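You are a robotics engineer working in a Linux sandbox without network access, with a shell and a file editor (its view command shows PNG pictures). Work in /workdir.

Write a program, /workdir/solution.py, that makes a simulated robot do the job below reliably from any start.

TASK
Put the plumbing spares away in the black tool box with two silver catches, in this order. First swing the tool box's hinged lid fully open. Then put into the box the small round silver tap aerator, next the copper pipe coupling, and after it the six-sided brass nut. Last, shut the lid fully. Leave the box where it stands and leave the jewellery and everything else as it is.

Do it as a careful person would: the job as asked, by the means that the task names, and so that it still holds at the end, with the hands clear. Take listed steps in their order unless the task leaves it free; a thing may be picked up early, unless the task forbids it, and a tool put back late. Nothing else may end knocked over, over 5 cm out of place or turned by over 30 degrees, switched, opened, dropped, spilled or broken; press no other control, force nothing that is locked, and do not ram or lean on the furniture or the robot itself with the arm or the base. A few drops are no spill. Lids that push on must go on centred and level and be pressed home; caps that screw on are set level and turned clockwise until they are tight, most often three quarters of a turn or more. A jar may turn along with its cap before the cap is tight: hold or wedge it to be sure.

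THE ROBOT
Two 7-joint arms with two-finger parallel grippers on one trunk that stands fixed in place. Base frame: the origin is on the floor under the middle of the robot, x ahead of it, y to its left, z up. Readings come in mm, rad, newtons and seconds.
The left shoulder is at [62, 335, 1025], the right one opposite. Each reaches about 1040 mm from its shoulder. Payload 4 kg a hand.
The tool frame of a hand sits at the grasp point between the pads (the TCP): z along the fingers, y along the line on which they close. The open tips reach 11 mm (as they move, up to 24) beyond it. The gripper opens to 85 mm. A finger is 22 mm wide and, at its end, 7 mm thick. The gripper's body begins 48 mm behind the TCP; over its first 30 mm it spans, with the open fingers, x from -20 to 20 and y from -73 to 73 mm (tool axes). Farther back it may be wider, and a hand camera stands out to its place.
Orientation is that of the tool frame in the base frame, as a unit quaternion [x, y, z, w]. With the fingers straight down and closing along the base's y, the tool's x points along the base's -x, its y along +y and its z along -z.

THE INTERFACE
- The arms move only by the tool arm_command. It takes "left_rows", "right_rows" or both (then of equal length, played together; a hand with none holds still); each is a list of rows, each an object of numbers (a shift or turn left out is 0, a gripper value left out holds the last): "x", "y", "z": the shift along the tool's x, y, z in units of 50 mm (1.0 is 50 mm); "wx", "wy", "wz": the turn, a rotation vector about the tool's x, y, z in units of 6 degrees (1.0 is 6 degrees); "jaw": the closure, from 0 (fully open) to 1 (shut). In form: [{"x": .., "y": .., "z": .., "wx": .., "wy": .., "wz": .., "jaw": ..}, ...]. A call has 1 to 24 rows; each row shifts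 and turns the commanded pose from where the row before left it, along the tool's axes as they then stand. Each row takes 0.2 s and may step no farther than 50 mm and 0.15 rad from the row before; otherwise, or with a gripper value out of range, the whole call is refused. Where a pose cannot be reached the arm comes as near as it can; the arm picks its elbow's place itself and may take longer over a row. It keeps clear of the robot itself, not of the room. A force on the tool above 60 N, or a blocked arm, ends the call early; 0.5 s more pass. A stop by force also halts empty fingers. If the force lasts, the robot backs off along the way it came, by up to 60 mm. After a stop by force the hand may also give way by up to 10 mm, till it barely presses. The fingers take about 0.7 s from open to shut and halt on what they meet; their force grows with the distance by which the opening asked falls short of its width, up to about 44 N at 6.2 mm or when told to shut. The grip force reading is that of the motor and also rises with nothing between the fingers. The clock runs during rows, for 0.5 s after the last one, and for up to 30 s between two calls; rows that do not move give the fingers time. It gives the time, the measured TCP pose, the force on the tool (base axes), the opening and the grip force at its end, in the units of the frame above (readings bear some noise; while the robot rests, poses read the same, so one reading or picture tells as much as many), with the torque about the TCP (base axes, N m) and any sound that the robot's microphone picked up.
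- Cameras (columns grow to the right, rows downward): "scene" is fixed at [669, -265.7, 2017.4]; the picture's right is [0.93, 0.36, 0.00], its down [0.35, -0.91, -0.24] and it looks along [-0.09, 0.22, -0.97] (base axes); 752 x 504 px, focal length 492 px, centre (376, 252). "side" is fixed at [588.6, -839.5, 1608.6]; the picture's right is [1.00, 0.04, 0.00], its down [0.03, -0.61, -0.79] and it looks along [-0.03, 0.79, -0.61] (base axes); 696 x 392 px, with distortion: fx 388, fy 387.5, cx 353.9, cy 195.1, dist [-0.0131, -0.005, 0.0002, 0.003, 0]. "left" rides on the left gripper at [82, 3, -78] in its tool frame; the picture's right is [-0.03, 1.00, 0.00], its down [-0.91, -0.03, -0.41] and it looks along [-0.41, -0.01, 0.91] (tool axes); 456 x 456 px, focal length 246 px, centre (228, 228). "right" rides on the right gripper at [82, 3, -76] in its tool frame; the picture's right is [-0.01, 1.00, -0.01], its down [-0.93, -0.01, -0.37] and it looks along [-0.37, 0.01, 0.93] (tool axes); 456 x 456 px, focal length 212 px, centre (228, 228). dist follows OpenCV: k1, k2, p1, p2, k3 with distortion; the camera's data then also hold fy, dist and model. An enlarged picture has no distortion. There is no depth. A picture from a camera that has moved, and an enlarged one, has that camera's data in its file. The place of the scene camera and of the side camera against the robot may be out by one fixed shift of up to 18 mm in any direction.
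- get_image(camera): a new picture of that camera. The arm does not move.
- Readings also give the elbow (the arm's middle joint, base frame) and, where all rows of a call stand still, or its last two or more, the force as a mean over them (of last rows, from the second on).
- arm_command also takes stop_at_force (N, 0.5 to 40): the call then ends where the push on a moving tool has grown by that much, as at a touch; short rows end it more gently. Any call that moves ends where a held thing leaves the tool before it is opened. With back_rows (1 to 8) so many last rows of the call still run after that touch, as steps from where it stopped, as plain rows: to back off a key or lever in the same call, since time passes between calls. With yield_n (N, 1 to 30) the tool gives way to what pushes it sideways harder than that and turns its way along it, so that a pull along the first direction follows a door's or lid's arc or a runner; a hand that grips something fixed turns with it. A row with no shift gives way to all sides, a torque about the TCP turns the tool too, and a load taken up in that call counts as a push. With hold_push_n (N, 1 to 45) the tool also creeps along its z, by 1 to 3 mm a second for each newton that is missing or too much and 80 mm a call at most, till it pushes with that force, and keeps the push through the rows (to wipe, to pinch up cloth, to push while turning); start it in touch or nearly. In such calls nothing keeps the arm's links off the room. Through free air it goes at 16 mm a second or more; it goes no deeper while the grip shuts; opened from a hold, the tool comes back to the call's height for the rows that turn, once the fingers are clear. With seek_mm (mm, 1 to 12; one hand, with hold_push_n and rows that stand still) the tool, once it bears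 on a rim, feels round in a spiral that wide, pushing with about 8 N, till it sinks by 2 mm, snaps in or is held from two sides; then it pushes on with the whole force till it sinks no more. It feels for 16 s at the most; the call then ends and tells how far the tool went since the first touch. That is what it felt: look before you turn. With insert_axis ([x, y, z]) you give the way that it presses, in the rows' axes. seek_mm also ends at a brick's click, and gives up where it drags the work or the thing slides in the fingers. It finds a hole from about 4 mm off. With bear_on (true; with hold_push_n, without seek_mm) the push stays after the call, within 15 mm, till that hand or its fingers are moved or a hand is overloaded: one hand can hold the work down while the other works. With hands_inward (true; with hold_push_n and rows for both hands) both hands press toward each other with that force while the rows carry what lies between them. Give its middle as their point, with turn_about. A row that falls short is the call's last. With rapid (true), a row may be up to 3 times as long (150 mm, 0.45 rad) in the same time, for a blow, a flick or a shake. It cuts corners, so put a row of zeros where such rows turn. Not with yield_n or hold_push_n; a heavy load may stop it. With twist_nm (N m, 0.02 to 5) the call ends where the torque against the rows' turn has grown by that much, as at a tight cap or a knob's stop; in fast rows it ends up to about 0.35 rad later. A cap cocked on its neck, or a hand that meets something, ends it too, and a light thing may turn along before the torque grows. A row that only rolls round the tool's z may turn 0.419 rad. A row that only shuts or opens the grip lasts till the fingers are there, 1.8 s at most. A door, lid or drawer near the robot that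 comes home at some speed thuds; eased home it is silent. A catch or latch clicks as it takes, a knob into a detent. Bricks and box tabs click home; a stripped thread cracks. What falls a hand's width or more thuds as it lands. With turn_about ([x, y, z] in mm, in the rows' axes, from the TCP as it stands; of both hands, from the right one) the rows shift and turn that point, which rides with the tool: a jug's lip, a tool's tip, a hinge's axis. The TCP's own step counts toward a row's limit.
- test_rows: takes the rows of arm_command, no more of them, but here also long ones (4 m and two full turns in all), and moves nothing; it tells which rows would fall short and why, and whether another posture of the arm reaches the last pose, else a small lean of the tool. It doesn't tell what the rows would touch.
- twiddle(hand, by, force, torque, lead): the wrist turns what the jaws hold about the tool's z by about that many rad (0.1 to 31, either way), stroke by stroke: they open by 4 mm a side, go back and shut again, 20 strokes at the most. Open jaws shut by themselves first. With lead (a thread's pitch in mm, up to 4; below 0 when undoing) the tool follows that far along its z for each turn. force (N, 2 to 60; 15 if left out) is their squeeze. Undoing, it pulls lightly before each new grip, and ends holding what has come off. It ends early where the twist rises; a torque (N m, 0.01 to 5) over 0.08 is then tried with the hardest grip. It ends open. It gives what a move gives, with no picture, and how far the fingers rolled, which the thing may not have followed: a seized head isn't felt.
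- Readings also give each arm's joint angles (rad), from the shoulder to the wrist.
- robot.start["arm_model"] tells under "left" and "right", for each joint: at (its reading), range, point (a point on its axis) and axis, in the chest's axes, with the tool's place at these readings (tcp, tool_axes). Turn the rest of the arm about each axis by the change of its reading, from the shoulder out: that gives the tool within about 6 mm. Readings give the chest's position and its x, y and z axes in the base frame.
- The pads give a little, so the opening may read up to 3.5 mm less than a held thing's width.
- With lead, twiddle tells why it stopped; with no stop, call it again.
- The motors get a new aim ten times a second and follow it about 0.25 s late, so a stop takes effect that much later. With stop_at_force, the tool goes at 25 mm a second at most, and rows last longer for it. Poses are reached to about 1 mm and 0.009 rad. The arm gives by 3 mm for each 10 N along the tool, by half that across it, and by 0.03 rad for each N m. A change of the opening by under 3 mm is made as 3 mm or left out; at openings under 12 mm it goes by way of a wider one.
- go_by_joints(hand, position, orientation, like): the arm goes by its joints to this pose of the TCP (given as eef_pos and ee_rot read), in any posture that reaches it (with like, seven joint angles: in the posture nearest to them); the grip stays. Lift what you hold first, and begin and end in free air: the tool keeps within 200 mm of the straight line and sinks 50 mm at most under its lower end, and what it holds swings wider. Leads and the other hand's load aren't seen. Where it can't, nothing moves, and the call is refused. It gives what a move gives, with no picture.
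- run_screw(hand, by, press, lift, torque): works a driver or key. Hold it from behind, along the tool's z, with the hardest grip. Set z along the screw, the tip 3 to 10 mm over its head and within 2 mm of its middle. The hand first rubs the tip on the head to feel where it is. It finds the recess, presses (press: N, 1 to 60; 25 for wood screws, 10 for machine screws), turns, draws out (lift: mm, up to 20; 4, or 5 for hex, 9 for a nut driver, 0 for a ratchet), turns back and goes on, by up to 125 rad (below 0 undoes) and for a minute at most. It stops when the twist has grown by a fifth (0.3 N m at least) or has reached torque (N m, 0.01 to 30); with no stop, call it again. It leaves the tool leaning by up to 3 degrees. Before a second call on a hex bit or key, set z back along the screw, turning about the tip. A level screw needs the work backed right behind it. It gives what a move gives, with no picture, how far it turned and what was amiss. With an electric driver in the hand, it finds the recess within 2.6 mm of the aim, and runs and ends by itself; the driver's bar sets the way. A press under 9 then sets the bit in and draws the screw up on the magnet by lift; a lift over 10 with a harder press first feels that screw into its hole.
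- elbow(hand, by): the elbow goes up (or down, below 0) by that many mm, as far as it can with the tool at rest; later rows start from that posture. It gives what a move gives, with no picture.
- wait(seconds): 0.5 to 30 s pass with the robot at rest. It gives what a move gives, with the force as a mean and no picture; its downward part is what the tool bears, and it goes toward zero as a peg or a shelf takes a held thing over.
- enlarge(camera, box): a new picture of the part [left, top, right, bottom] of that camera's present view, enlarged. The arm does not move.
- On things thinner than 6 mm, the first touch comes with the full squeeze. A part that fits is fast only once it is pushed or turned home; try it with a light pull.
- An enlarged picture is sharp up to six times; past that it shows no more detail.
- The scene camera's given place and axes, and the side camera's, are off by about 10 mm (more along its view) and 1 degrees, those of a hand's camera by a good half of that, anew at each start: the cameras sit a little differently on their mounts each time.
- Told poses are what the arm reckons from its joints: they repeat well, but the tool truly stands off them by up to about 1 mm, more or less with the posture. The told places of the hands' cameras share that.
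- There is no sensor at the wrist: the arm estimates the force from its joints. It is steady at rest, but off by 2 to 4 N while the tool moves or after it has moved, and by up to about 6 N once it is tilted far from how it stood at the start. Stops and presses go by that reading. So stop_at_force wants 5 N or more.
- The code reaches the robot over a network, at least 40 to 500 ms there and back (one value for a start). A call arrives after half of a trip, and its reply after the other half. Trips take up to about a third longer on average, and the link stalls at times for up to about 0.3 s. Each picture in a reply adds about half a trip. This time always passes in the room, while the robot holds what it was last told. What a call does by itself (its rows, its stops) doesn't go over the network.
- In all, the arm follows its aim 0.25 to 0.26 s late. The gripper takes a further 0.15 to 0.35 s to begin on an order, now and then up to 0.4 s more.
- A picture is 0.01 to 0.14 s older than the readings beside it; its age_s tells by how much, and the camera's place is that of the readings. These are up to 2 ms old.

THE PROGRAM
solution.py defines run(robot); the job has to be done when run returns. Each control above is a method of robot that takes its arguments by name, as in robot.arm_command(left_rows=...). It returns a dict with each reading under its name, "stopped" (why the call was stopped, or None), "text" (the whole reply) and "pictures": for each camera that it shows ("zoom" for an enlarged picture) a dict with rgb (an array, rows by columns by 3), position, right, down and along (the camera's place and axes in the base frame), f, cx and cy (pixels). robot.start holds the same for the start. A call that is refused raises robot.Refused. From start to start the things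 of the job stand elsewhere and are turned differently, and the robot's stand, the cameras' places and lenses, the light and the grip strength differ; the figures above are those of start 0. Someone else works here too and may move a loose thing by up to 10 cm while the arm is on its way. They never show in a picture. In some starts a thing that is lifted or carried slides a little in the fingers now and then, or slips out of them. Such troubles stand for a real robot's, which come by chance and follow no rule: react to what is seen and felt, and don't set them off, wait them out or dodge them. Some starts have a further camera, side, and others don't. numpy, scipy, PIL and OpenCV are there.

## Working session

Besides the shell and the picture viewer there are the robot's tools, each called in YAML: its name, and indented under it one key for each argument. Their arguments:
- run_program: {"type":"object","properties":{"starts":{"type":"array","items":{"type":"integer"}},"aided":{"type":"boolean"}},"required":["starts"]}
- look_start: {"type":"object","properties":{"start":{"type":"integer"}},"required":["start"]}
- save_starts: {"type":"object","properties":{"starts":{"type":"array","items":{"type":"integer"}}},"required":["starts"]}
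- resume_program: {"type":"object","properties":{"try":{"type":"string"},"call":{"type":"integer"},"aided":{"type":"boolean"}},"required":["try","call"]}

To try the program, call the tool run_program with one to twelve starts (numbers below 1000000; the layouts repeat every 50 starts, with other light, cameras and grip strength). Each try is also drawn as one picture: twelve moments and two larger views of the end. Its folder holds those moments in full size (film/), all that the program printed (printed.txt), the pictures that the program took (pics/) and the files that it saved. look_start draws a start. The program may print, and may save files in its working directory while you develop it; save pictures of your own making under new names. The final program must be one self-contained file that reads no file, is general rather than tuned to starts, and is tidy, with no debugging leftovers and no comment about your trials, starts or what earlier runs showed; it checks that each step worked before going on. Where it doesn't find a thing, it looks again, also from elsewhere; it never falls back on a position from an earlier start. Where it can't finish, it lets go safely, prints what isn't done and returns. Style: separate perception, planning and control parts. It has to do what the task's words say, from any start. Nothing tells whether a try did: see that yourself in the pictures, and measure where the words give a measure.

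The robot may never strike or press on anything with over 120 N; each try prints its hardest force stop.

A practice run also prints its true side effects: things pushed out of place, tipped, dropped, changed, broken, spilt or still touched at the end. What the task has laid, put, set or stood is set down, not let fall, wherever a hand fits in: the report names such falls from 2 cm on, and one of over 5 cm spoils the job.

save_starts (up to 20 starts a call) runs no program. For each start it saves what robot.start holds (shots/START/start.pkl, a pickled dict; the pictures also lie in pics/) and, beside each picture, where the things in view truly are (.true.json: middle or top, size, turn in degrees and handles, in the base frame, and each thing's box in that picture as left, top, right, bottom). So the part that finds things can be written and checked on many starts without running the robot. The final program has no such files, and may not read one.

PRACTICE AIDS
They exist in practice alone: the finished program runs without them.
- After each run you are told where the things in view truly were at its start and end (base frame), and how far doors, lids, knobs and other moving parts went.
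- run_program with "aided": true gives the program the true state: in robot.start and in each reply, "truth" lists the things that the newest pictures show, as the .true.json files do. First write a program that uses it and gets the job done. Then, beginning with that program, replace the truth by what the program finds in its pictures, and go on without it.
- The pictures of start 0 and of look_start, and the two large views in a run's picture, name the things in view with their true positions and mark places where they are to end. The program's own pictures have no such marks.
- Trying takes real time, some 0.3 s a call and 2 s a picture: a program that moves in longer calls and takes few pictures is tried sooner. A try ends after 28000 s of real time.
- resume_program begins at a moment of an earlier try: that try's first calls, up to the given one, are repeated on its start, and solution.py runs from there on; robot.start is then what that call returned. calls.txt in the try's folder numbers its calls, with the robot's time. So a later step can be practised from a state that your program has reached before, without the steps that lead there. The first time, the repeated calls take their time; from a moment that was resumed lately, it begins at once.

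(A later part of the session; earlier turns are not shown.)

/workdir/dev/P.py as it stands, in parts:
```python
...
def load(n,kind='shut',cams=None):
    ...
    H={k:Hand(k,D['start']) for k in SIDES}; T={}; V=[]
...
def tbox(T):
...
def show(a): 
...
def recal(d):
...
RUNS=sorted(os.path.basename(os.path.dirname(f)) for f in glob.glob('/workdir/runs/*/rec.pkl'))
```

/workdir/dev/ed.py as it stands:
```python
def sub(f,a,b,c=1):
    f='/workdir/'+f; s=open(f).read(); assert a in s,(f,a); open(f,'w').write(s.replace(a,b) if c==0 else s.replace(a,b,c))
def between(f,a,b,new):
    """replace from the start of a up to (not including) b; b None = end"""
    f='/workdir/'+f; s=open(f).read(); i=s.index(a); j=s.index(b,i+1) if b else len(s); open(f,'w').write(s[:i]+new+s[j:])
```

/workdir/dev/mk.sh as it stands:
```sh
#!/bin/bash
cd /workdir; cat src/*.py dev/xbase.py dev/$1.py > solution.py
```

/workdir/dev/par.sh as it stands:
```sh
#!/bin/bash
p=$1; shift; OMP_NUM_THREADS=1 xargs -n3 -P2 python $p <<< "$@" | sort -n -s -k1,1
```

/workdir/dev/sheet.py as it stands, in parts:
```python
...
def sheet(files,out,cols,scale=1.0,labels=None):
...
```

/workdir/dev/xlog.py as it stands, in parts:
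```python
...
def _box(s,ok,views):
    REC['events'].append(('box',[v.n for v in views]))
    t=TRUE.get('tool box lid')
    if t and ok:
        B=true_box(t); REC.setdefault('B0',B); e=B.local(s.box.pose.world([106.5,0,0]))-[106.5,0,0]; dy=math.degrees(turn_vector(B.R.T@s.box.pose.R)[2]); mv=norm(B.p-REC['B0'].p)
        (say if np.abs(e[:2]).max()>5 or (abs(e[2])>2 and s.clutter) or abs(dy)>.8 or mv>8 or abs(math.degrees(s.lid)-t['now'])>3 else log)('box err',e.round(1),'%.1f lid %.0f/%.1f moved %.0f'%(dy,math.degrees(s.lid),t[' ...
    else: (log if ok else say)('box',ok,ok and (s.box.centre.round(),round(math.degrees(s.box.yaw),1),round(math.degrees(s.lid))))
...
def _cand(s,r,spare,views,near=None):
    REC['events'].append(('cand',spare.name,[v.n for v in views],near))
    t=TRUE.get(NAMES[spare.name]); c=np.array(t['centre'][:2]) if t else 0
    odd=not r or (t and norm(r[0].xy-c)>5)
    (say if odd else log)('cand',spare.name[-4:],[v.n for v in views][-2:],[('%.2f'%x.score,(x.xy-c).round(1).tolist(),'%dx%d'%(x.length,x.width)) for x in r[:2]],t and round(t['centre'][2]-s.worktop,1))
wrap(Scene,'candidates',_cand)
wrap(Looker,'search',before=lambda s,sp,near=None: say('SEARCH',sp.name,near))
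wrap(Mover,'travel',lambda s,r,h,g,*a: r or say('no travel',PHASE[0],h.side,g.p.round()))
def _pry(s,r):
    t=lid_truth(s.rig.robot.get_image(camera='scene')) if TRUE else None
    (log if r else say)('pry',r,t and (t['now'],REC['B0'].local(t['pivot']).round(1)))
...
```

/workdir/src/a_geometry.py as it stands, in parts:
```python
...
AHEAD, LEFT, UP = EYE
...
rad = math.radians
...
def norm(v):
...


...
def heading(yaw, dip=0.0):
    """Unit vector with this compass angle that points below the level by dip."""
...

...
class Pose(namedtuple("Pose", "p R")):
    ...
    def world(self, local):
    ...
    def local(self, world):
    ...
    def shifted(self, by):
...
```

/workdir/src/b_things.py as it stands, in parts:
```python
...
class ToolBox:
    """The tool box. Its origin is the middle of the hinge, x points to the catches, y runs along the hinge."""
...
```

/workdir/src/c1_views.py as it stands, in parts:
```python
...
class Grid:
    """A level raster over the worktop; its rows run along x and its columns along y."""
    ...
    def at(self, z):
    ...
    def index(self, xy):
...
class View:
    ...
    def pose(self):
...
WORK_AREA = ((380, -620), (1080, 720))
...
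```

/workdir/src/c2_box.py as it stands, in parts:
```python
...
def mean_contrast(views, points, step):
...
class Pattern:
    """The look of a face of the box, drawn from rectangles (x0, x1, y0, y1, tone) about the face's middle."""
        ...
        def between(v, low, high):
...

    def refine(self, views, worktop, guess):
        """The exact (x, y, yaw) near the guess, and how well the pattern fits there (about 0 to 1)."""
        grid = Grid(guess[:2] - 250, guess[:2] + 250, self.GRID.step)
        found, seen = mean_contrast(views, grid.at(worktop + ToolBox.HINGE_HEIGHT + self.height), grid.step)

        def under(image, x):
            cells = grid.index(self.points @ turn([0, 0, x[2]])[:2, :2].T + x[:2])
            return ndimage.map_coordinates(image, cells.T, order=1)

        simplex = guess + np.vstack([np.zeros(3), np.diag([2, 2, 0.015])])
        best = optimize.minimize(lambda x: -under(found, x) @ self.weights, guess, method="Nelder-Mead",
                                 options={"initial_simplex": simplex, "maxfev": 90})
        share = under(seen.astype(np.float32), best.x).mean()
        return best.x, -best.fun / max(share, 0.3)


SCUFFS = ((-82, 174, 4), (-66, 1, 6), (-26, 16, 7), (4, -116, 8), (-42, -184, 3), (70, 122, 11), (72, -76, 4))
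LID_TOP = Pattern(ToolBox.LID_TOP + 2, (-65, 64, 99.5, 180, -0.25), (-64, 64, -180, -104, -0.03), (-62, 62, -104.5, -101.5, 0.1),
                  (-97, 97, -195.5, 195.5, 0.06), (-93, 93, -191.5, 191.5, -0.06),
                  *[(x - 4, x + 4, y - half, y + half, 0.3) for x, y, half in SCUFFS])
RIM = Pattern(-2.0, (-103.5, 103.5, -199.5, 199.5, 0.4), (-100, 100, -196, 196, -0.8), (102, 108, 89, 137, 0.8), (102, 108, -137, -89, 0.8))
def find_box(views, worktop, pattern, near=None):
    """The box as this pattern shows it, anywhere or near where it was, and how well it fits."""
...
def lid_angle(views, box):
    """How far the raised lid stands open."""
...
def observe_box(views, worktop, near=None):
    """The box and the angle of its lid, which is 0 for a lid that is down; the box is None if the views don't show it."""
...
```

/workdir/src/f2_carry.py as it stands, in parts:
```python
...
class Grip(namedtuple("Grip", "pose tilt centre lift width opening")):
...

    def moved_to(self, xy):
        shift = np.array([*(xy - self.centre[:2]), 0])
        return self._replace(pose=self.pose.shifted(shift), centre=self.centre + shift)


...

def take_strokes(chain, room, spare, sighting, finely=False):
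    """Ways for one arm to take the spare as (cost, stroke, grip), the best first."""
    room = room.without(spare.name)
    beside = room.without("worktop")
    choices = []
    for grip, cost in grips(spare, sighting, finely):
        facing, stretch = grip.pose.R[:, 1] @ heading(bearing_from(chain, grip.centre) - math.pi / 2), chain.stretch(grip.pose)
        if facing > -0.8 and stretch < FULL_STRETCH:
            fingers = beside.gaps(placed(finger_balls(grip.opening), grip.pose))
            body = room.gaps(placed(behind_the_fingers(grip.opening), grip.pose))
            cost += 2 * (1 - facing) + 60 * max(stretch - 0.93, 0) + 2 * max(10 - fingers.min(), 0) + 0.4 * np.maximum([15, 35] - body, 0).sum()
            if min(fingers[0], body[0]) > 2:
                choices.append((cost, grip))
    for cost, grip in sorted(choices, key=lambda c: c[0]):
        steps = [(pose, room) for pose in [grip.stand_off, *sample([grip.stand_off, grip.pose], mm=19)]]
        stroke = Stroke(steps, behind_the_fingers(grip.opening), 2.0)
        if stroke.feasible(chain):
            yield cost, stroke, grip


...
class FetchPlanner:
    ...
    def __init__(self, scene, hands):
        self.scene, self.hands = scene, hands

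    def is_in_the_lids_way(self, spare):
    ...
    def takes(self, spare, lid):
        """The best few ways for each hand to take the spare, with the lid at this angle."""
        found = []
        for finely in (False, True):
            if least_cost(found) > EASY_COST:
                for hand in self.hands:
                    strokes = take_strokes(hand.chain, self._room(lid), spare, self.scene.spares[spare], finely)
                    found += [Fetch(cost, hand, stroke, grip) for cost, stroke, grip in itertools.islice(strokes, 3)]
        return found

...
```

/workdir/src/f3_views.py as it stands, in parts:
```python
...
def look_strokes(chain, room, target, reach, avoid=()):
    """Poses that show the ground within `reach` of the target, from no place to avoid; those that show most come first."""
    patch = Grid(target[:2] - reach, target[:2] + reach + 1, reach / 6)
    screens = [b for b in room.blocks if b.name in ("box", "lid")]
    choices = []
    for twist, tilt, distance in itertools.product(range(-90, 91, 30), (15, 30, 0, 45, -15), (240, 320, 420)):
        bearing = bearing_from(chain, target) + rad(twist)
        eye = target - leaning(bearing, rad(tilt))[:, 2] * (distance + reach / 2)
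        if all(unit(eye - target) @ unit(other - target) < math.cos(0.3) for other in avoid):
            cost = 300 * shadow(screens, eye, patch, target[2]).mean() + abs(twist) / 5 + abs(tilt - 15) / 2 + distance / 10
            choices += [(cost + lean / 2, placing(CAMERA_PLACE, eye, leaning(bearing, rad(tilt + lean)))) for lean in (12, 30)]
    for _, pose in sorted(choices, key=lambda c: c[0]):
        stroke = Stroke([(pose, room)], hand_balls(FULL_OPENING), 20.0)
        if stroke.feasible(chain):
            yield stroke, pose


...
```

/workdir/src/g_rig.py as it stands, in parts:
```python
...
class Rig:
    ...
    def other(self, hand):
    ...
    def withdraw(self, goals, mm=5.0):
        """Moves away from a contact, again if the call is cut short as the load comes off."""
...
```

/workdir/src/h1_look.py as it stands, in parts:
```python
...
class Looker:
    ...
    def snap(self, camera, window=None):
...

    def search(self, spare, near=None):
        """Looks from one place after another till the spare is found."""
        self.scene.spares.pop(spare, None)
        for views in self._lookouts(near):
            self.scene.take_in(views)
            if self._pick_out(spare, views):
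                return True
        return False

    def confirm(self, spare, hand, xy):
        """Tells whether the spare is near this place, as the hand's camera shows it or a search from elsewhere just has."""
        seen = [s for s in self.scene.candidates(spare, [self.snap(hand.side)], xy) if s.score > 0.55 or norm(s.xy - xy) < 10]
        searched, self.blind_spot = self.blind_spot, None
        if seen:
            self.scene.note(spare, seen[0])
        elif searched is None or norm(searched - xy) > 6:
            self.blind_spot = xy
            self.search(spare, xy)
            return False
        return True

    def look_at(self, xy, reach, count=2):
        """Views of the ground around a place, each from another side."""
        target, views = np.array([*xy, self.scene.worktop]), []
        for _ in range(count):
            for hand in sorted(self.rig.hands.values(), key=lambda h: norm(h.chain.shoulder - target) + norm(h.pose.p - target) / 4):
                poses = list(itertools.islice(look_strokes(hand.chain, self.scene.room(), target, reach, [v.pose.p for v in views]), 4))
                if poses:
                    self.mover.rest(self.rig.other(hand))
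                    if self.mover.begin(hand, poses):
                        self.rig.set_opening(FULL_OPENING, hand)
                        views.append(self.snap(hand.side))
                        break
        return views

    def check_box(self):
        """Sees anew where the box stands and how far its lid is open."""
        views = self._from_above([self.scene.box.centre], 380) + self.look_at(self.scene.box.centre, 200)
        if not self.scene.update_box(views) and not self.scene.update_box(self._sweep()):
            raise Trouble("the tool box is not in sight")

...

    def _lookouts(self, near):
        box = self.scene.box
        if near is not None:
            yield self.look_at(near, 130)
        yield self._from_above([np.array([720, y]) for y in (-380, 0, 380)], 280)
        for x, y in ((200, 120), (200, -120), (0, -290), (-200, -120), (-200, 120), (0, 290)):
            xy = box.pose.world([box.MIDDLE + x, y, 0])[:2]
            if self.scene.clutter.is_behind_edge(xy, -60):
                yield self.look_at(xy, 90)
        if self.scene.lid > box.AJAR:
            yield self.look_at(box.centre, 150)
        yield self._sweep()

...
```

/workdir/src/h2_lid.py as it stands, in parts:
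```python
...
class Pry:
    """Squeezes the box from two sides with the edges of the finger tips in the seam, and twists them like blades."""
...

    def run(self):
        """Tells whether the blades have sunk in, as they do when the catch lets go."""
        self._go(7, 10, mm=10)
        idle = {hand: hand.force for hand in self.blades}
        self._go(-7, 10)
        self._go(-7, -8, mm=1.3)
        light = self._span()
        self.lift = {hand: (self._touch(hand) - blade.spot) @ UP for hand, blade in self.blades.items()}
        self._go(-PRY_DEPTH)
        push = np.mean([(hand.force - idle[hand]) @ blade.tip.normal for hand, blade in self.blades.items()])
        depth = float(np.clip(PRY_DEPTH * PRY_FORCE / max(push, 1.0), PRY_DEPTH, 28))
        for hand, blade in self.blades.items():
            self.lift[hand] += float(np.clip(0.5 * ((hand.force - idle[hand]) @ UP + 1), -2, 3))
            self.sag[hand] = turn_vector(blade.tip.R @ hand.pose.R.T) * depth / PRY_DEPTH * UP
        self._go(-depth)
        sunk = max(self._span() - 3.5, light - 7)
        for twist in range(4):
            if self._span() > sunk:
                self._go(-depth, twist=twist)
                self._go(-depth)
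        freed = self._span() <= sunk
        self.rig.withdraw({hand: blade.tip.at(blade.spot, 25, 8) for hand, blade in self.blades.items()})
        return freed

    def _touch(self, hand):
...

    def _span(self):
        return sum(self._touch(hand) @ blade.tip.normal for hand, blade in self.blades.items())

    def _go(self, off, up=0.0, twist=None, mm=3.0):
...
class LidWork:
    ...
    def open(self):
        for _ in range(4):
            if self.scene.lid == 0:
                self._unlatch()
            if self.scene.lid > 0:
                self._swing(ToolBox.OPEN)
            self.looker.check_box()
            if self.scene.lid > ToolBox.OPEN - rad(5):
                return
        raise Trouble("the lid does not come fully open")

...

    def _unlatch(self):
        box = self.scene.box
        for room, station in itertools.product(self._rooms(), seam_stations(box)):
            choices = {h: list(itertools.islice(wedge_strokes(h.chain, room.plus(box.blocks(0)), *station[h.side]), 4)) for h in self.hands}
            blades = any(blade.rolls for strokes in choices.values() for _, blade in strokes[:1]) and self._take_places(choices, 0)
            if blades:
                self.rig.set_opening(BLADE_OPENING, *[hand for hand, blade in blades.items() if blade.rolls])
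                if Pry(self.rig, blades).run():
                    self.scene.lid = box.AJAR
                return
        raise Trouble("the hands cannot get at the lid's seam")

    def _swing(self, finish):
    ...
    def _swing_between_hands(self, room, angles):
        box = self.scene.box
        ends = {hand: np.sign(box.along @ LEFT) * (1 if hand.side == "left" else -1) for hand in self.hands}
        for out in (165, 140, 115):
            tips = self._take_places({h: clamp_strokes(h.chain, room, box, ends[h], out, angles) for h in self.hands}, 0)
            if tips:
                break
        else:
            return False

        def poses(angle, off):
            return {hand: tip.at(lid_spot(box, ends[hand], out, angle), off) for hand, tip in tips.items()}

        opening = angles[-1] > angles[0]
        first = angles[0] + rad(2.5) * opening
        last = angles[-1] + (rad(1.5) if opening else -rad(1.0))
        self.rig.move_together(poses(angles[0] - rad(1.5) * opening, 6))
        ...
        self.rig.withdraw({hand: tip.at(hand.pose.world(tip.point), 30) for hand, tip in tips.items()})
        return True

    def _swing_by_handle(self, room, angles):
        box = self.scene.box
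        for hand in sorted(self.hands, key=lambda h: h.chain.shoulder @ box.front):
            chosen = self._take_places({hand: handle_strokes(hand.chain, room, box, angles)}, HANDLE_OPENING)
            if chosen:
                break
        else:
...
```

```bash
cd /workdir/dev && python - <<'EOF'
from ed import *
# pry
sub('src/h2_lid.py','''    def run(self):
        """Tells whether the blades have sunk in, as they do when the catch lets go."""
        self._go(7, 10, mm=10)
        idle = {hand: hand.force for hand in self.blades}
        self._go(-7, 10)
        self._go(-7, -8, mm=1.3)
        light = self._span()
        self.lift = {hand: (self._touch(hand) - blade.spot) @ UP for hand, blade in self.blades.items()}
''','''    def run(self, grope):
        """Tells whether the blades have sunk in, as they do when the catch lets go. They feel for the seam from `grope` above it."""
        self._go(7, grope, mm=10)
        idle = {hand: hand.force for hand in self.blades}
        self.lift = {hand: grope - self._height(hand) for hand in self.blades}
        self._go(-7, grope)
        if grope:
            self._go(-7, -grope, mm=1.3)
            self.lift = {hand: self._height(hand) for hand in self.blades}
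        light = self._span()
''')
sub('src/h2_lid.py','''    def _span(self):''','''    def _height(self, hand):
        return (self._touch(hand) - self.blades[hand].spot) @ UP

    def _span(self):''')
sub('src/h2_lid.py','''        for _ in range(4):
            if self.scene.lid == 0:
                self._unlatch()''','''        for grope in (0, 8, 8, 11):
            if self.scene.lid == 0:
                self._unlatch(grope)''')
sub('src/h2_lid.py','def _unlatch(self):','def _unlatch(self, grope):')
sub('src/h2_lid.py','Pry(self.rig, blades).run()','Pry(self.rig, blades).run(grope)')
sub('dev/xlog.py','def _pry(s,r):','def _pry(s,r,g):')
# box views
sub('src/h1_look.py','''    def look_at(self, xy, reach, count=2):
        """Views of the ground around a place, each from another side."""
        target, views = np.array([*xy, self.scene.worktop]), []
        for _ in range(count):''','''    def look_at(self, xy, reach, height=0.0):
        """Two views from different sides of what lies around a place, at this height over the worktop."""
        target, views = np.array([*xy, self.scene.worktop + height]), []
        for _ in range(2):''')
sub('src/h1_look.py','self.look_at(self.scene.box.centre, 200)','self.look_at(self.scene.box.centre, 200, ToolBox.HINGE_HEIGHT + ToolBox.HANDLE_TOP)')
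sub('src/f3_views.py','if b.name in ("box", "lid")]','if b.name in ("box", "lid") and b.pose.p[2] > target[2]]')
# ajar lid
between('src/c2_box.py','    def refine','        def under','''    def refine(self, views, worktop, guess, angle=0.0):
        """The exact (x, y, yaw) near the guess, and how well the pattern fits there (about 0 to 1) if it is raised by a small angle."""
        grid = Grid(guess[:2] - 250, guess[:2] + 250, self.GRID.step)
        rise = angle * ((grid.xy - guess[:2]) @ heading(guess[2])[:2] + ToolBox.MIDDLE)
        found, seen = mean_contrast(views, grid.at(worktop + ToolBox.HINGE_HEIGHT + self.height + rise), grid.step)
        points = self.points - [angle * self.height, 0]

''')
sub('src/c2_box.py','cells = grid.index(self.points @','cells = grid.index(points @')
# failed grips
sub('src/f2_carry.py','''def take_strokes(chain, room, spare, sighting, finely=False):
    """Ways for one arm to take the spare as (cost, stroke, grip), the best first."""''','''def take_strokes(chain, room, spare, sighting, finely=False, failed=()):
    """Ways for one arm to take the spare as (cost, stroke, grip), the best first. Grips like those that failed cost more."""''')
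sub('src/f2_carry.py','''                choices.append((cost, grip))''','''                choices.append((cost + 8 * sum(map(grip.is_like, failed)), grip))''')
sub('src/f2_carry.py','''    def moved_to(self''','''    def is_like(self, other):
        return norm(self.centre - other.centre) < 12 and abs(self.pose.R[:, 1] @ other.pose.R[:, 1]) > math.cos(rad(35))

    def moved_to(self''')
sub('src/f2_carry.py','''        self.scene, self.hands = scene, hands
''','''        self.scene, self.hands, self.failed = scene, hands, []
''')
sub('src/f2_carry.py','self.scene.spares[spare], finely)','self.scene.spares[spare], finely, self.failed)')
sub('src/h3_spares.py','''                return True
        except Slip:
            self.rig.withdraw({hand: hand.pose.shifted(UP * 30)})
        self.looker.search(spare, hand.pose.p[:2])
        return False
''','''                return True
            self.planner.failed.append(grip)
            self.looker.search(spare, grip.centre[:2], hand)
        except Slip:
            self.rig.withdraw({hand: hand.pose.shifted(-hand.pose.R[:, 2] * 15)})
            self.looker.search(spare, hand.pose.p[:2], hand)
        return False
''')
sub('src/h1_look.py','''    def search(self, spare, near=None):
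        """Looks from one place after another till the spare is found."""
        self.scene.spares.pop(spare, None)
        for views in self._lookouts(near):''','''    def search(self, spare, near=None, hand=None):
        """Looks from one place after another till the spare is found, first near where this hand has missed it."""
        self.scene.spares.pop(spare, None)
        for views in self._lookouts(near, hand):''')
sub('src/h1_look.py','''    def _lookouts(self, near):
        box = self.scene.box
        if near is not None:
            yield self.look_at(near, 130)''','''    def _lookouts(self, near, hand):
        box = self.scene.box
        if hand:
            yield [self.snap(hand.side)] + self.look_at(near, 130)''')
sub('src/h1_look.py','self.search(spare, xy)','self.search(spare, xy, hand)')
sub('dev/xlog.py','lambda s,sp,near=None:','lambda s,sp,near=None,h=None:')
EOF
cat > tajar.py <<'EOF'
from P import *
for d in sys.argv[1:]:
    R=recal(d); out=[]
    for e in [e for e in R['events'] if e[0]=='box'][1:]:
        T=R['T'][e[1][-1]]; a=T['tool box lid']['now']; V=[R['V'][i] for i in e[1]]; b=tbox(T); g=np.array([*b.centre,b.yaw])
        if a>10: out.append('U%.2f'%RIM.refine(V,R['z'],g)[1]); continue
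        out.append('| %.1f n%d '%(a,len(V))+' '.join('%.2f'%LID_TOP.refine(V,R['z'],g,rad(t))[1] for t in (0,2.4)))
    print(d[9:],*out)
EOF
./par.sh tajar.py $(ls ../runs/*/rec.pkl | cut -d/ -f3)
```

```text
53 | -0.0 n9 0.67 0.48 U0.57 U0.53 | -0.0 n3 0.49 0.47
54 U0.47 U0.48 | -0.0 n3 0.43 0.40
55 U0.48 U0.47 | -0.0 n3 0.31 0.24
56 | -0.0 n9 0.40 0.40 U0.53 U0.53 | 2.4 n3 0.33 0.37
58 | -0.0 n9 0.67 0.60 U0.47 U0.48 | -0.0 n3 0.49 0.39
59 | -0.0 n9 0.47 0.42 U0.52 U0.52 | -0.0 n3 0.31 0.27
60 | -0.0 n9 0.58 0.47 U0.44
61 U0.51 U0.49 | -0.0 n3 0.53 0.46
69 | -0.0 n9 0.34 0.28 U0.57 U0.59 | 2.4 n3 0.15 0.23 | 2.4 n9 0.18 0.27
70 | -0.0 n9 0.59 0.46 U0.43
74 | -0.0 n9 0.48 0.43 U0.54 U0.54 | -0.0 n3 0.43 0.34
76 | -0.0 n9 0.51 0.42 U0.58 U0.59 | 2.4 n3 0.17 0.34 | 2.4 n9 0.34 0.46
77 | -0.0 n9 0.45 0.42 U0.46 U0.46 | -0.0 n3 0.39 0.38
78 | -0.0 n9 0.50 0.40 U0.50 U0.50 | -0.0 n3 0.48 0.42
100 U0.47 U0.47 | 2.4 n3 0.48 0.52
107 | -0.0 n9 0.45 0.35 U0.53 U0.55 | -0.0 n3 0.42 0.28
110 | -0.0 n9 0.55 0.44 U0.49 U0.50 | 2.4 n3 0.33 0.48
115 | -0.0 n9 0.68 0.52 U0.57 U0.53 | -0.0 n3 0.64 0.56
116 | -0.0 n9 0.65 0.57 U0.51 U0.51 | -0.0 n3 0.40 0.25
129 | -0.0 n9 0.69 0.62 U0.51
```

```bash
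cd /workdir/dev && python - <<'EOF'
from P import *
M=[];G=Pattern.GRID; ims=[]
for d in RUNS:
    R=recal(d); e=R['events'][0]; T=R['T'][e[1][-1]]; V=[R['V'][i] for i in e[1]]; b=tbox(T)
    x,f=LID_TOP.refine(V,R['z'],np.array([*b.centre,b.yaw])); b=ToolBox(*x,R['z'])
    m=mean_contrast(V,b.pose.world(G.at(56)+[106.5,0,0]).astype(np.float32),1.5)[0]; M.append(m)
    flip=LID_TOP.refine(V,R['z'],x+[0,0,math.pi])[1]; rim=find_box(V,R['z'],RIM)[1]
    e=[e for e in R['events'] if e[0]=='box' and len(e[1])==3][0]; wrong=find_box([R['V'][i] for i in e[1]],R['z'],LID_TOP,b)[1]
    print(d[9:],'%.2f flip %.2f rim %.2f lid-on-open %.2f'%(f,flip,rim,wrong),end='; ')
    if d[9:] in('69','56','129'): ims.append(m)
ims+=[np.mean(M,0),LID_TOP.image]; np.save('../data/lidmean.npy',np.mean(M,0))
sheet([show(128+m[65:-65]*127) for m in ims],'../view/a.png',3,1.4)
EOF
```

```text
100 0.47 flip 0.22 rim 0.22 lid-on-open 0.22; 54 0.39 flip 0.21 rim 0.20 lid-on-open 0.20; 55 0.61 flip 0.32 rim 0.20 lid-on-open 0.25; 61 0.64 flip 0.33 rim 0.17 lid-on-open 0.20; 115 0.68 flip 0.27 rim 0.16 lid-on-open 0.29; 116 0.65 flip 0.28 rim 0.14 lid-on-open 0.20; 56 0.40 flip 0.19 rim 0.18 lid-on-open 0.25; 58 0.67 flip 0.26 rim 0.13 lid-on-open 0.25; 60 0.58 flip 0.29 rim 0.16 lid-on-open 0.29; 77 0.45 flip 0.23 rim 0.16 lid-on-open 0.20; 107 0.45 flip 0.19 rim 0.17 lid-on-open 0.23; 110 0.55 flip 0.28 rim 0.15 lid-on-open 0.26; 129 0.69 flip 0.28 rim 0.16 lid-on-open 0.32; 53 0.67 flip 0.32 rim 0.20 lid-on-open 0.18; 59 0.47 flip 0.24 rim 0.18 lid-on-open 0.21; 69 0.34 flip 0.15 rim 0.18 lid-on-open 0.23; 70 0.59 flip 0.20 rim 0.18 lid-on-open 0.23; 74 0.48 flip 0.27 rim 0.16 lid-on-open 0.27; 76 0.51 flip 0.25 rim 0.20 lid-on-open 0.22; 78 0.50 flip 0.23 rim 0.16 lid-on-open 0.18; 
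```

View /workdir/view/a.png

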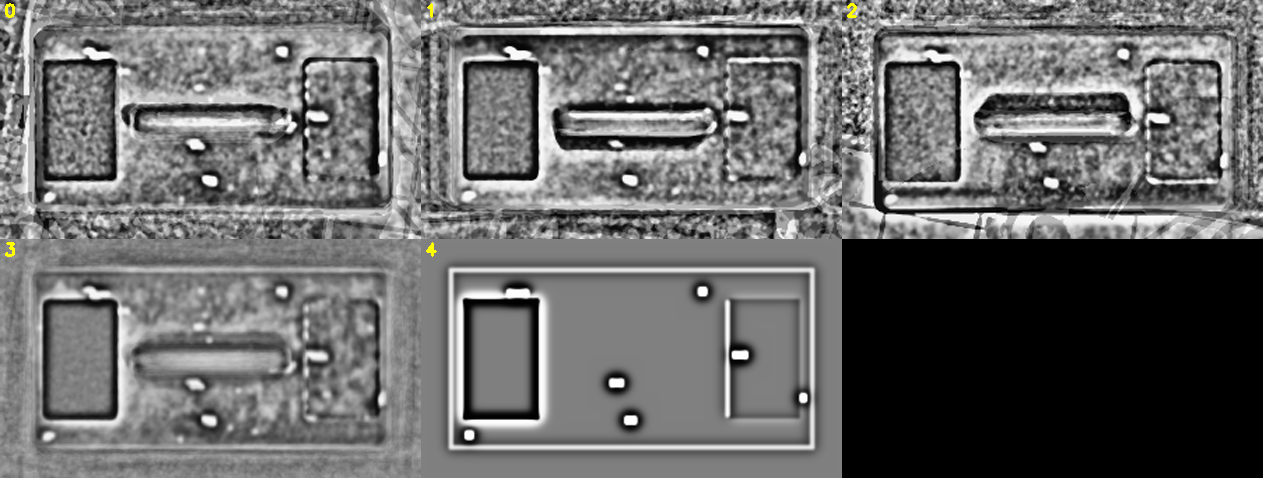

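```bash
cd /workdir/dev && python - <<'EOF'
from P import *
M=np.load('../data/lidmean.npy')
def pat(x):
    sc=x[16:].reshape(-1,4)
    return Pattern(56,tuple(x[:5]),(*x[5:9],x[9]),(x[5]+2,x[6]-2,x[7]+2,x[8]-2,x[10]),(-x[11],x[11],-x[12],x[12],x[13]),(-x[11]+4,x[11]-4,-x[12]+4,x[12]-4,-x[13]),(-62,62,-104.5,-101.5,x[14]),*[(a-3,a+3,b-h,b+h,s) for a,b,h,s in sc])
x0=np.r_[-65,64,99.5,180,-.2,-64,64,-181,-104,-.1,.08,97,195.5,.02,.05,0,np.ravel([(*s,.25) for s in SCUFFS])]
r=optimize.least_squares(lambda x:(pat(x).image*.85-M)[70:-70].ravel(),x0,diff_step=None,jac=lambda x:np.column_stack([((pat(x+e).image-pat(x-e).image)*.85)[70:-70].ravel()/(2*e.sum()) for e in np.diag(np.where(np.abs(x0)<1,.005,.3))]),max_nfev=15)
print(r.x[:16].round(2).tolist(),r.x[16:].reshape(-1,4).round(2).tolist())
for p in (LID_TOP,pat(r.x)): print(np.corrcoef(p.image[70:-70].ravel(),M[70:-70].ravel())[0,1])
EOF
```

```text
[-65.52, 63.38, 99.26, 180.02, -0.13, -64.46, 68.25, -183.11, -103.62, -0.01, -0.02, 97.01, 194.71, 0.02, 0.01, -527.13] [[-82.88, 173.6, 5.24, 0.16], [-66.18, 1.53, 6.4, 0.43], [-27.46, 16.28, 7.09, 0.16], [3.05, -112.91, 11.31, 0.19], [-43.71, -183.81, 3.22, 0.19], [70.18, 121.51, 13.08, 0.13], [71.99, -76.41, 4.57, 0.29]]
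0.6521528591640817
0.6892997641122662
```

```bash
cd /workdir/dev && python - <<'EOF'
from ed import *
between('src/c2_box.py','SCUFFS =','RIM =','''SCUFFS = ((-83, 173.5, 5), (-66, 1.5, 6), (-27.5, 16, 7), (3, -114, 10), (-43.5, -184, 3), (70, 122, 12), (72, -76.5, 4.5))
LID_TOP = Pattern(ToolBox.LID_TOP + 2, (-65.5, 63.5, 99.5, 180, -0.13), (-65, 64, -181.5, -100, -0.08), (-63, 62, -179.5, -102, 0.08),
                  (-97, 97, -195, 195, 0.02), (-93, 93, -191, 191, -0.02),
                  *[(x - 3.5, x + 3.5, y - half, y + half, 0.22) for x, y, half in SCUFFS])
''')
between('src/c2_box.py','def find_box','def lid_angle','''def find_box(views, worktop, pattern, near, angles):
    """The (fit, angle, box) that suits this pattern best, anywhere or near where the box was."""
    if near is None:
        grid, yaws = Grid(*WORK_AREA, 3.0), np.radians(np.arange(0, 360, 2))
    else:
        grid, yaws = Grid(near.centre - 360, near.centre + 360, 3.0), near.yaw + np.radians(np.arange(-30, 31, 2))
    guesses = [pattern.search(views, worktop, grid, yaws)] + ([] if near is None else [np.array([*near.centre, near.yaw])])
    fits = [(*pattern.refine(views, worktop, guess, angle), angle) for guess in guesses for angle in angles]
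    place, fit, angle = max(fits, key=lambda f: f[1])
    return fit, angle, ToolBox(*place, worktop)


''')
between('src/c2_box.py','def observe_box',None,'''def observe_box(views, worktop, near=None):
    """The box and the angle of its lid; the box is None if the views don't show it."""
    down_fit, angle, down = find_box(views, worktop, LID_TOP, near, (0.0, ToolBox.AJAR))
    up_fit, _, up = find_box(views, worktop, RIM, near, (0.0,))
    if max(down_fit, up_fit) < 0.3:
        return None, 0.0
    return (up, lid_angle(views, up)) if up_fit > down_fit else (down, angle)


''')
EOF
cat > tajar.py <<'EOF'
from P import *
for d in sys.argv[1:]:
    R=recal(d); out=[]; ev=[e for e in R['events'] if e[0]=='box']; ev=[e for i,e in enumerate(ev) if e not in ev[:i]]
    for i,e in enumerate(ev):
        if i==2: continue
        T=R['T'][e[1][-1]]; a=T['tool box lid']['now']; V=[R['V'][i] for i in e[1]]; b=tbox(T); near=b if i else None
        D=find_box(V,R['z'],LID_TOP,near,(0,ToolBox.AJAR)); U=find_box(V,R['z'],RIM,near,(0,))
        if a>10: out.append('| U%.2f/%.2f'%(U[0],D[0])); continue
        o=LID_TOP.refine(V,R['z'],np.array([*D[2].centre,D[2].yaw]),ToolBox.AJAR-D[1])[1]
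        out.append('| %.2f/%.2f d%.2f%s %s'%(D[0],U[0],D[0]-o,'' if abs(math.degrees(D[1])-a)<1 else ' WRONG',(b.pose.local([*D[2].centre,0])[:2]-[106.5,0]).round().astype(int)))
    print(d[9:],*out)
EOF
./par.sh tajar.py $(ls ../runs/*/rec.pkl | cut -d/ -f3)
```

```text
53 | 0.80/0.20 d0.18 [2 1] | U0.57/0.28 | 0.61/0.27 d0.09 [3 1]
54 | 0.74/0.20 d0.15 [0 3] | U0.47/0.27 | 0.65/0.18 d0.03 [2 3]
55 | 0.78/0.20 d0.12 [-2  0] | U0.48/0.39 | 0.50/0.17 d0.19 [1 0]
56 | 0.70/0.18 d0.13 [0 3] | U0.53/0.30 | 0.64/0.14 d0.14 [0 2]
58 | 0.87/0.13 d0.15 [0 0] | U0.47/0.32 | 0.74/0.25 d0.25 [-1  0]
59 | 0.66/0.18 d0.12 [2 0] | U0.52/0.32 | 0.48/0.21 d0.07 [1 0]
60 | 0.80/0.16 d0.14 [-1 -1] | U0.44/0.37
61 | 0.85/0.17 d0.15 [1 1] | U0.51/0.34 | 0.72/0.22 d0.12 [1 1]
69 | 0.59/0.18 d0.12 [1 0] | U0.57/0.28 | 0.44/0.18 d0.09 [-1  1] | 0.54/0.16 d0.10 [1 1]
70 | 0.70/0.18 d0.14 [0 0] | U0.43/0.32
74 | 0.71/0.16 d0.12 [2 0] | U0.54/0.35 | 0.73/0.13 d0.23 [1 0]
76 | 0.67/0.20 d0.12 [2 1] | U0.58/0.34 | 0.49/0.24 d0.16 [1 1] | 0.65/0.18 d0.11 [2 1]
77 | 0.69/0.16 d0.17 [3 2] | U0.46/0.27 | 0.62/0.23 d0.11 [4 2]
78 | 0.64/0.16 d0.12 [1 1] | U0.50/0.35 | 0.58/0.31 d0.08 [ 1 -1]
100 | 0.66/0.22 d0.10 [2 2] | U0.47/0.34 | 0.73/0.17 d0.07 [2 2]
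107 | 0.62/0.17 d0.08 [-1 -2] | U0.53/0.30 | 0.55/0.09 d0.17 [ 1 -1]
110 | 0.76/0.15 d0.12 [-1  0] | U0.49/0.33 | 0.65/0.17 d0.20 [ 0 -1]
115 | 0.79/0.16 d0.13 [ 2 -1] | U0.57/0.28 | 0.77/0.20 d0.11 [ 2 -1]
116 | 0.82/0.14 d0.08 [ 0 -1] | U0.51/0.51 | 0.56/0.16 d0.24 [ 1 -1]
129 | 0.87/0.16 d0.11 [-1  0] | U0.51/0.29
```

```bash
cd /workdir/dev && python - <<'EOF'
from ed import *
sub('src/c2_box.py','''    if max(down_fit, up_fit) < 0.3:
        return None, 0.0
    return (up, lid_angle(views, up)) if up_fit > down_fit else (down, angle)''','''    if up_fit > max(0.3, 0.7 * down_fit):
        return up, lid_angle(views, up)
    return (down, angle) if down_fit > 0.38 else (None, 0.0)''')
sub('src/c2_box.py','key=lambda f: f[1])','key=lambda f: f[1] - f[2])')
sub('src/h2_lid.py','''            if self.scene.lid > 0:
                self._swing(0.0)
                self.looker.check_box()
            if self.scene.lid == 0 and''','''            if self.scene.lid > ToolBox.AJAR:
                self._swing(0.0)
                self.looker.check_box()
            if self.scene.lid <= ToolBox.AJAR and''')
sub('dev/xlog.py',"abs(dy)>.8 or mv>8 or abs(math.degrees(s.lid)-t['now'])>3","abs(dy)>1.3 or mv>18 or abs(math.degrees(s.lid)-t['now'])>(3.5 if s.lid>1 else 1.5)")
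sub('dev/xlog.py',"odd=not r or (t and norm(r[0].xy-c)>5)","odd=(not r and near is not None) or (r and t and norm(r[0].xy-c)>5 and r[0].score>.5)")
EOF
./mk.sh xlog; cd ..; python -c "import solution"
```

```text
(no output)
```

run_program:
  starts: [70,69,52,62,63,64,67,68]
  aided: true

```text
start 70: the program ran to its end; ended at 425 s after 161 calls; force stops 0; side effects: none; picture: runs/039_start70/film.png
truly, at the start (base frame, mm): tool box lid middle [748.0, 190.0, 984.0], turned to -0.0 degrees (shut 0.0, open 105.0); scaled tap aerator middle [643.0, -417.0, 827.0], turned -146.0 degrees; copper coupling middle [698.0, -78.0, 827.0], turned -100.0 degrees; brass union nut middle [876.0, -63.0, 824.0], turned -113.0 degrees
truly, at the end (base frame, mm): tool box lid middle [753.0, 193.0, 984.0], turned to -0.0 degrees (shut 0.0, open 105.0); scaled tap aerator middle [752.0, 193.0, 831.0], turned -116.0 degrees; copper coupling middle [840.0, 187.0, 831.0], turned -101.0 degrees; brass union nut middle [716.0, 141.0, 828.0], turned -166.0 degrees
truly, parts that move: tool box lid turns from 0 (shut) to 105 (open) degrees: -0 at the start, -0 to 105 on the way, -0 at the end; wax warmer dial turns from 0 (shut) to 100 (open) degrees: 0 at the start, 0 to 0 on the way, 0 at the end; weekly pill box Monday lid turns from 0 (shut) to 110 (open) degrees: -0 at the start, -0 to -0 on the way, -0 at the end; weekly pill box Tuesday lid turns from 0 (shut) to 110 (open) degrees: 20 at the start, 20 to 20 on the way, 20 at the end; weekly pill box Thursday lid turns from 0 (shut) to 110 (open) degrees: -0 at the start, -0 to -0 on the way, -0 at the end; weekly pill box Friday lid turns from 0 (shut) to 110 (open) degrees: -0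 at the start, -0 to -0 on the way, -0 at the end; weekly pill box Wednesday lid turns from 0 (shut) to 110 (open) degrees: -0 at the start, -0 to -0 on the way, -0 at the end; weekly pill box Tuesday lid turns from 0 (shut) to 110 (open) degrees: -0 at the start, -0 to -0 on the way, -0 at the end
no travel copper coupling left [648. -73. 905.]
The spares are in the tool box and its lid is shut.

start 69: the program ran to its end; ended at 442 s after 170 calls; force stops 0; side effects: none; picture: runs/039_start69/film.png
truly, at the start (base frame, mm): tool box lid middle [565.0, 339.0, 972.0], turned to -0.0 degrees (shut 0.0, open 105.0); scaled tap aerator middle [721.0, -93.0, 816.0], turned -155.0 degrees; copper coupling middle [671.0, -114.0, 815.0], turned 31.0 degrees; brass union nut middle [667.0, -66.0, 812.0], turned 146.0 degrees
truly, at the end (base frame, mm): tool box lid middle [573.0, 339.0, 973.0], turned to -0.0 degrees (shut 0.0, open 105.0); scaled tap aerator middle [579.0, 311.0, 820.0], turned 174.0 degrees; copper coupling middle [554.0, 396.0, 819.0], turned 53.0 degrees; brass union nut middle [606.0, 223.0, 816.0], turned -92.0 degrees
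truly, parts that move: tool box lid turns from 0 (shut) to 105 (open) degrees: -0 at the start, -0 to 105 on the way, -0 at the end; weekly pill box Saturday lid turns from 0 (shut) to 110 (open) degrees: 20.8 at the start, 15.6 to 20.8 on the way, 15.6 at the end; weekly pill box Thursday lid turns from 0 (shut) to 110 (open) degrees: -0 at the start, -0 to -0 on the way, -0 at the end; weekly pill box Wednesday lid turns from 0 (shut) to 110 (open) degrees: -0 at the start, -0 to -0 on the way, -0 at the end; weekly pill box Friday lid turns from 0 (shut) to 110 (open) degrees: -0 at the start, -0 to -0 on the way, -0 at the end; weekly pill box Tuesday lid turns from 0 (shut) to 110 (open) degrees: -0 at the start, -0 to -0 on the way, -0 at the end; weekly pill box Sunday lid turns from 0 (shut) to 110 (open) degrees: 14.1 at the start, -0 to 14.1 on the way, -0 at the end; weekly pill box Monday lid turns from 0 (shut) to 110 (open) degrees: -0 at the start, -0 to 21.3 on the way, 21.3 at the end
STOP brass nut 291 ['stopped in row 6 (left hand): the held thing left the tool; ']
SEARCH brass nut [646.  -61.4]
cand  nut [19, 20] [('2.79', [-11.7, -2.1], '29x26')] 5.7
cand  nut [21] [('0.83', [-11.4, -2.3], '27x27')] 5.7
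The spares are in the tool box and its lid is shut.

start 52: the program ran to its end; ended at 355 s after 149 calls; force stops 0; side effects: none; picture: runs/039_start52/film.png
truly, at the start (base frame, mm): tool box lid middle [727.0, 195.0, 982.0], turned to -0.0 degrees (shut 0.0, open 105.0); scaled tap aerator middle [794.0, -103.0, 825.0], turned 79.0 degrees; copper coupling middle [589.0, -37.0, 824.0], turned 178.0 degrees; brass union nut middle [860.0, -190.0, 821.0], turned -49.0 degrees
truly, at the end (base frame, mm): tool box lid middle [736.0, 199.0, 982.0], turned to -0.0 degrees (shut 0.0, open 105.0); scaled tap aerator middle [734.0, 140.0, 829.0], turned 121.0 degrees; copper coupling middle [764.0, 200.0, 828.0], turned -127.0 degrees; brass union nut middle [789.0, 110.0, 825.0], turned -53.0 degrees
truly, parts that move: tool box lid turns from 0 (shut) to 105 (open) degrees: -0 at the start, -0 to 105 on the way, -0 at the end; weekly pill box Wednesday lid turns from 0 (shut) to 110 (open) degrees: -0 at the start, -0 to -0 on the way, -0 at the end; weekly pill box Tuesday lid turns from 0 (shut) to 110 (open) degrees: -0 at the start, -0 to 15.6 on the way, 15.6 at the end; weekly pill box Thursday lid turns from 0 (shut) to 110 (open) degrees: -0 at the start, -0 to 21.1 on the way, 21.1 at the end; weekly pill box Monday lid turns from 0 (shut) to 110 (open) degrees: -0 at the start, -0 to -0 on the way, -0 at the end; wax warmer dial turns from 0 (shut) to 100 (open) degrees: 0 at the start, 0 to 0 on the way, 0 at the end; ultrasonic cleaner start button slides from 0 (shut) to 2 (open) mm: -0 at the start, -0 to -0 on the way, -0 at the end; weekly pill box Monday lid turns from 0 (shut) to 110 (open) degrees: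 -0 at the start, -0 to -0 on the way, -0 at the end
The spares are in the tool box and its lid is shut.

start 62: the program ran to its end; ended at 365 s after 147 calls; force stops 0; side effects: none; picture: runs/039_start62/film.png
truly, at the start (base frame, mm): tool box lid middle [655.0, 146.0, 970.0], turned to -0.0 degrees (shut 0.0, open 105.0); scaled tap aerator middle [502.0, -413.0, 813.0], turned 22.0 degrees; copper coupling middle [828.0, -72.0, 812.0], turned 152.0 degrees; brass union nut middle [547.0, -343.0, 809.0], turned -169.0 degrees
truly, at the end (base frame, mm): tool box lid middle [671.0, 148.0, 970.0], turned to -0.0 degrees (shut 0.0, open 105.0); scaled tap aerator middle [667.0, 118.0, 817.0], turned 77.0 degrees; copper coupling middle [693.0, 299.0, 816.0], turned 166.0 degrees; brass union nut middle [678.0, 180.0, 813.0], turned -106.0 degrees
truly, parts that move: tool box lid turns from 0 (shut) to 105 (open) degrees: -0 at the start, -0 to 105 on the way, -0 at the end; weekly pill box Tuesday lid turns from 0 (shut) to 110 (open) degrees: 15.4 at the start, 15.4 to 21.9 on the way, 15.4 at the end; weekly pill box Friday lid turns from 0 (shut) to 110 (open) degrees: 19.6 at the start, -0 to 19.6 on the way, -0 at the end; weekly pill box Wednesday lid turns from 0 (shut) to 110 (open) degrees: -0 at the start, -0 to -0 on the way, -0 at the end; weekly pill box Monday lid turns from 0 (shut) to 110 (open) degrees: -0 at the start, -0 to -0 on the way, -0 at the end; weekly pill box Thursday lid turns from 0 (shut) to 110 (open) degrees: -0 at the start, -0 to -0 on the way, -0 at the end; weekly pill box Saturday lid turns from 0 (shut) to 110 (open) degrees: -0 at the start, -0 to -0 on the way, -0 at the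 end; wax warmer dial turns from 0 (shut) to 100 (open) degrees: 0 at the start, 0 to 0 on the way, 0 at the end
box err [ 1.4 -0.4 -0.5] -0.4 lid 105/105.0 moved 19
carry copper coupling right 19 60 39 59 10
box err [ 1.1 -0.5  0.5] -0.2 lid 105/105.0 moved 19
box err [-1.1  2.3  0.5] 0.2 lid 0/-0.0 moved 19
The spares are in the tool box and its lid is shut.

start 63: the program ran to its end; ended at 392 s after 150 calls; force stops 0; side effects: none; picture: runs/039_start63/film.png
truly, at the start (base frame, mm): tool box lid middle [649.0, 264.0, 974.0], turned to -0.0 degrees (shut 0.0, open 105.0); scaled tap aerator middle [567.0, -170.0, 817.0], turned -88.0 degrees; copper coupling middle [710.0, -82.0, 817.0], turned -98.0 degrees; brass union nut middle [841.0, 53.0, 814.0], turned -145.0 degrees
truly, at the end (base frame, mm): tool box lid middle [663.0, 267.0, 974.0], turned to -0.0 degrees (shut 0.0, open 105.0); scaled tap aerator middle [661.0, 268.0, 821.0], turned -46.0 degrees; copper coupling middle [660.0, 177.0, 821.0], turned -138.0 degrees
truly, parts that move: tool box lid turns from 0 (shut) to 105 (open) degrees: -0 at the start, -0 to 105 on the way, -0 at the end; wax warmer dial turns from 0 (shut) to 100 (open) degrees: 0 at the start, 0 to 0 on the way, 0 at the end; heated roller set switch slides from 0 (shut) to 12 (open) mm: -0 at the start, -0 to -0 on the way, -0 at the end; weekly pill box Monday lid turns from 0 (shut) to 110 (open) degrees: -0 at the start, -0 to -0 on the way, -0 at the end; weekly pill box Tuesday lid turns from 0 (shut) to 110 (open) degrees: -0 at the start, -0 to -0 on the way, -0 at the end; weekly pill box Wednesday lid turns from 0 (shut) to 110 (open) degrees: -0 at the start, -0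 to -0 on the way, -0 at the end; weekly pill box Thursday lid turns from 0 (shut) to 110 (open) degrees: -0 at the start, -0 to -0 on the way, -0 at the end; weekly pill box Friday lid turns from 0 (shut) to 110 (open) degrees: 15.4 at the start, 15.4 to 15.4 on the way, 15.4 at the end
The spares are in the tool box and its lid is shut.

start 64: the program ran to its end; ended at 392 s after 153 calls; force stops 0; side effects: none; picture: runs/039_start64/film.png
truly, at the start (base frame, mm): tool box lid middle [627.0, 210.0, 975.0], turned to -0.0 degrees (shut 0.0, open 105.0); scaled tap aerator middle [717.0, -179.0, 818.0], turned 54.0 degrees; copper coupling middle [560.0, -127.0, 818.0], turned 42.0 degrees; brass union nut middle [689.0, -117.0, 815.0], turned -130.0 degrees
truly, at the end (base frame, mm): tool box lid middle [633.0, 212.0, 975.0], turned to -0.0 degrees (shut 0.0, open 105.0); scaled tap aerator middle [638.0, 123.0, 822.0], turned 90.0 degrees; copper coupling middle [665.0, 188.0, 822.0], turned 71.0 degrees; brass union nut middle [632.0, 244.0, 819.0], turned -51.0 degrees
truly, parts that move: tool box lid turns from 0 (shut) to 105 (open) degrees: -0 at the start, -0 to 105 on the way, -0 at the end; weekly pill box Thursday lid turns from 0 (shut) to 110 (open) degrees: 16.5 at the start, 13.9 to 16.5 on the way, 13.9 at the end; weekly pill box Friday lid turns from 0 (shut) to 110 (open) degrees: 20.2 at the start, -0 to 20.2 on the way, -0 at the end; weekly pill box Tuesday lid turns from 0 (shut) to 110 (open) degrees: 14.3 at the start, -0 to 14.3 on the way, -0 at the end; weekly pill box Monday lid turns from 0 (shut) to 110 (open) degrees: 15.9 at the start, -0 to 15.9 on the way, -0 at the end; weekly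 pill box Wednesday lid turns from 0 (shut) to 110 (open) degrees: -0 at the start, -0 to 16.8 on the way, 16.8 at the end; wax warmer dial turns from 0 (shut) to 100 (open) degrees: 0 at the start, 0 to 0 on the way, 0 at the end; heated roller set switch slides from 0 (shut) to 12 (open) mm: -0 at the start, -0 to -0 on the way, -0 at the end
The spares are in the tool box and its lid is shut.

start 67: the program ran to its end; ended at 396 s after 165 calls; force stops 0; side effects: none; picture: runs/039_start67/film.png
truly, at the start (base frame, mm): tool box lid middle [711.0, 131.0, 971.0], turned to -0.0 degrees (shut 0.0, open 105.0); scaled tap aerator middle [727.0, -136.0, 814.0], turned 124.0 degrees; copper coupling middle [798.0, -147.0, 814.0], turned 144.0 degrees; brass union nut middle [709.0, -266.0, 811.0], turned 42.0 degrees
truly, at the end (base frame, mm): tool box lid middle [722.0, 132.0, 971.0], turned to -0.0 degrees (shut 0.0, open 105.0); scaled tap aerator middle [753.0, 134.0, 818.0], turned 130.0 degrees; copper coupling middle [721.0, 71.0, 818.0], turned 137.0 degrees; brass union nut middle [722.0, 221.0, 815.0], turned -130.0 degrees
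truly, parts that move: tool box lid turns from 0 (shut) to 105 (open) degrees: -0 at the start, -0 to 105 on the way, -0 at the end; wax warmer dial turns from 0 (shut) to 100 (open) degrees: 0 at the start, 0 to 0 on the way, 0 at the end; weekly pill box Thursday lid turns from 0 (shut) to 110 (open) degrees: 18.2 at the start, 18.2 to 18.2 on the way, 18.2 at the end; weekly pill box Wednesday lid turns from 0 (shut) to 110 (open) degrees: -0 at the start, -0 to -0 on the way, -0 at the end; weekly pill box Tuesday lid turns from 0 (shut) to 110 (open) degrees: -0 at the start, -0 to -0 on the way, -0 at the end; weekly pill box Friday lid turns from 0 (shut) to 110 (open) degrees: -0 at the start, -0 to -0 on the way, -0 at the end; weekly pill box Monday lid turns from 0 (shut) to 110 (open) degrees: -0 at the start, -0 to -0 on the way, -0 at the end; weekly pill box Saturday lid turns from 0 (shut) to 110 (open) degrees: -0 at the start, -0 to -0 on the way, -0 at the end
STOP brass nut 244 ['heard: thud', 'stopped in row 4 (right hand): the held thing left the tool;']
SEARCH brass nut [ 698.2 -249.9]
The spares are in the tool box and its lid is shut.

start 68: the program ran to its end; ended at 372 s after 151 calls; force stops 0; side effects: none; picture: runs/039_start68/film.png
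truly, at the start (base frame, mm): tool box lid middle [636.0, 76.0, 968.0], turned to -0.0 degrees (shut 0.0, open 105.0); scaled tap aerator middle [603.0, -207.0, 811.0], turned -19.0 degrees; copper coupling middle [467.0, -285.0, 811.0], turned 15.0 degrees; brass union nut middle [756.0, -310.0, 808.0], turned -138.0 degrees
truly, at the end (base frame, mm): tool box lid middle [645.0, 82.0, 968.0], turned to -0.0 degrees (shut 0.0, open 105.0); scaled tap aerator middle [628.0, -6.0, 815.0], turned 116.0 degrees; copper coupling middle [645.0, 84.0, 815.0], turned 35.0 degrees; brass union nut middle [660.0, 173.0, 812.0], turned -30.0 degrees
truly, parts that move: tool box lid turns from 0 (shut) to 105 (open) degrees: -0 at the start, -0 to 105 on the way, -0 at the end; weekly pill box Monday lid turns from 0 (shut) to 110 (open) degrees: 18.1 at the start, -0 to 18.1 on the way, 18.1 at the end; weekly pill box Tuesday lid turns from 0 (shut) to 110 (open) degrees: -0 at the start, -0 to -0 on the way, -0 at the end; weekly pill box Wednesday lid turns from 0 (shut) to 110 (open) degrees: -0 at the start, -0 to 20.4 on the way, -0 at the end; weekly pill box Thursday lid turns from 0 (shut) to 110 (open) degrees: -0 at the start, -0 to -0 on the way, -0 at the end; weekly pill box Friday lid turns from 0 (shut) to 110 (open) degrees: -0 at the start, -0 to -0 on the way, -0 at the end; weekly pill box Saturday lid turns from 0 (shut) to 110 (open) degrees: -0 at the start, -0 to -0 on the way, -0 at the end; weekly pill box Sunday lid turns from 0 (shut) to 110 (open) degrees: -0 at the start, -0 to -0 on the way, -0 at the end
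The spares are in the tool box and its lid is shut.
```

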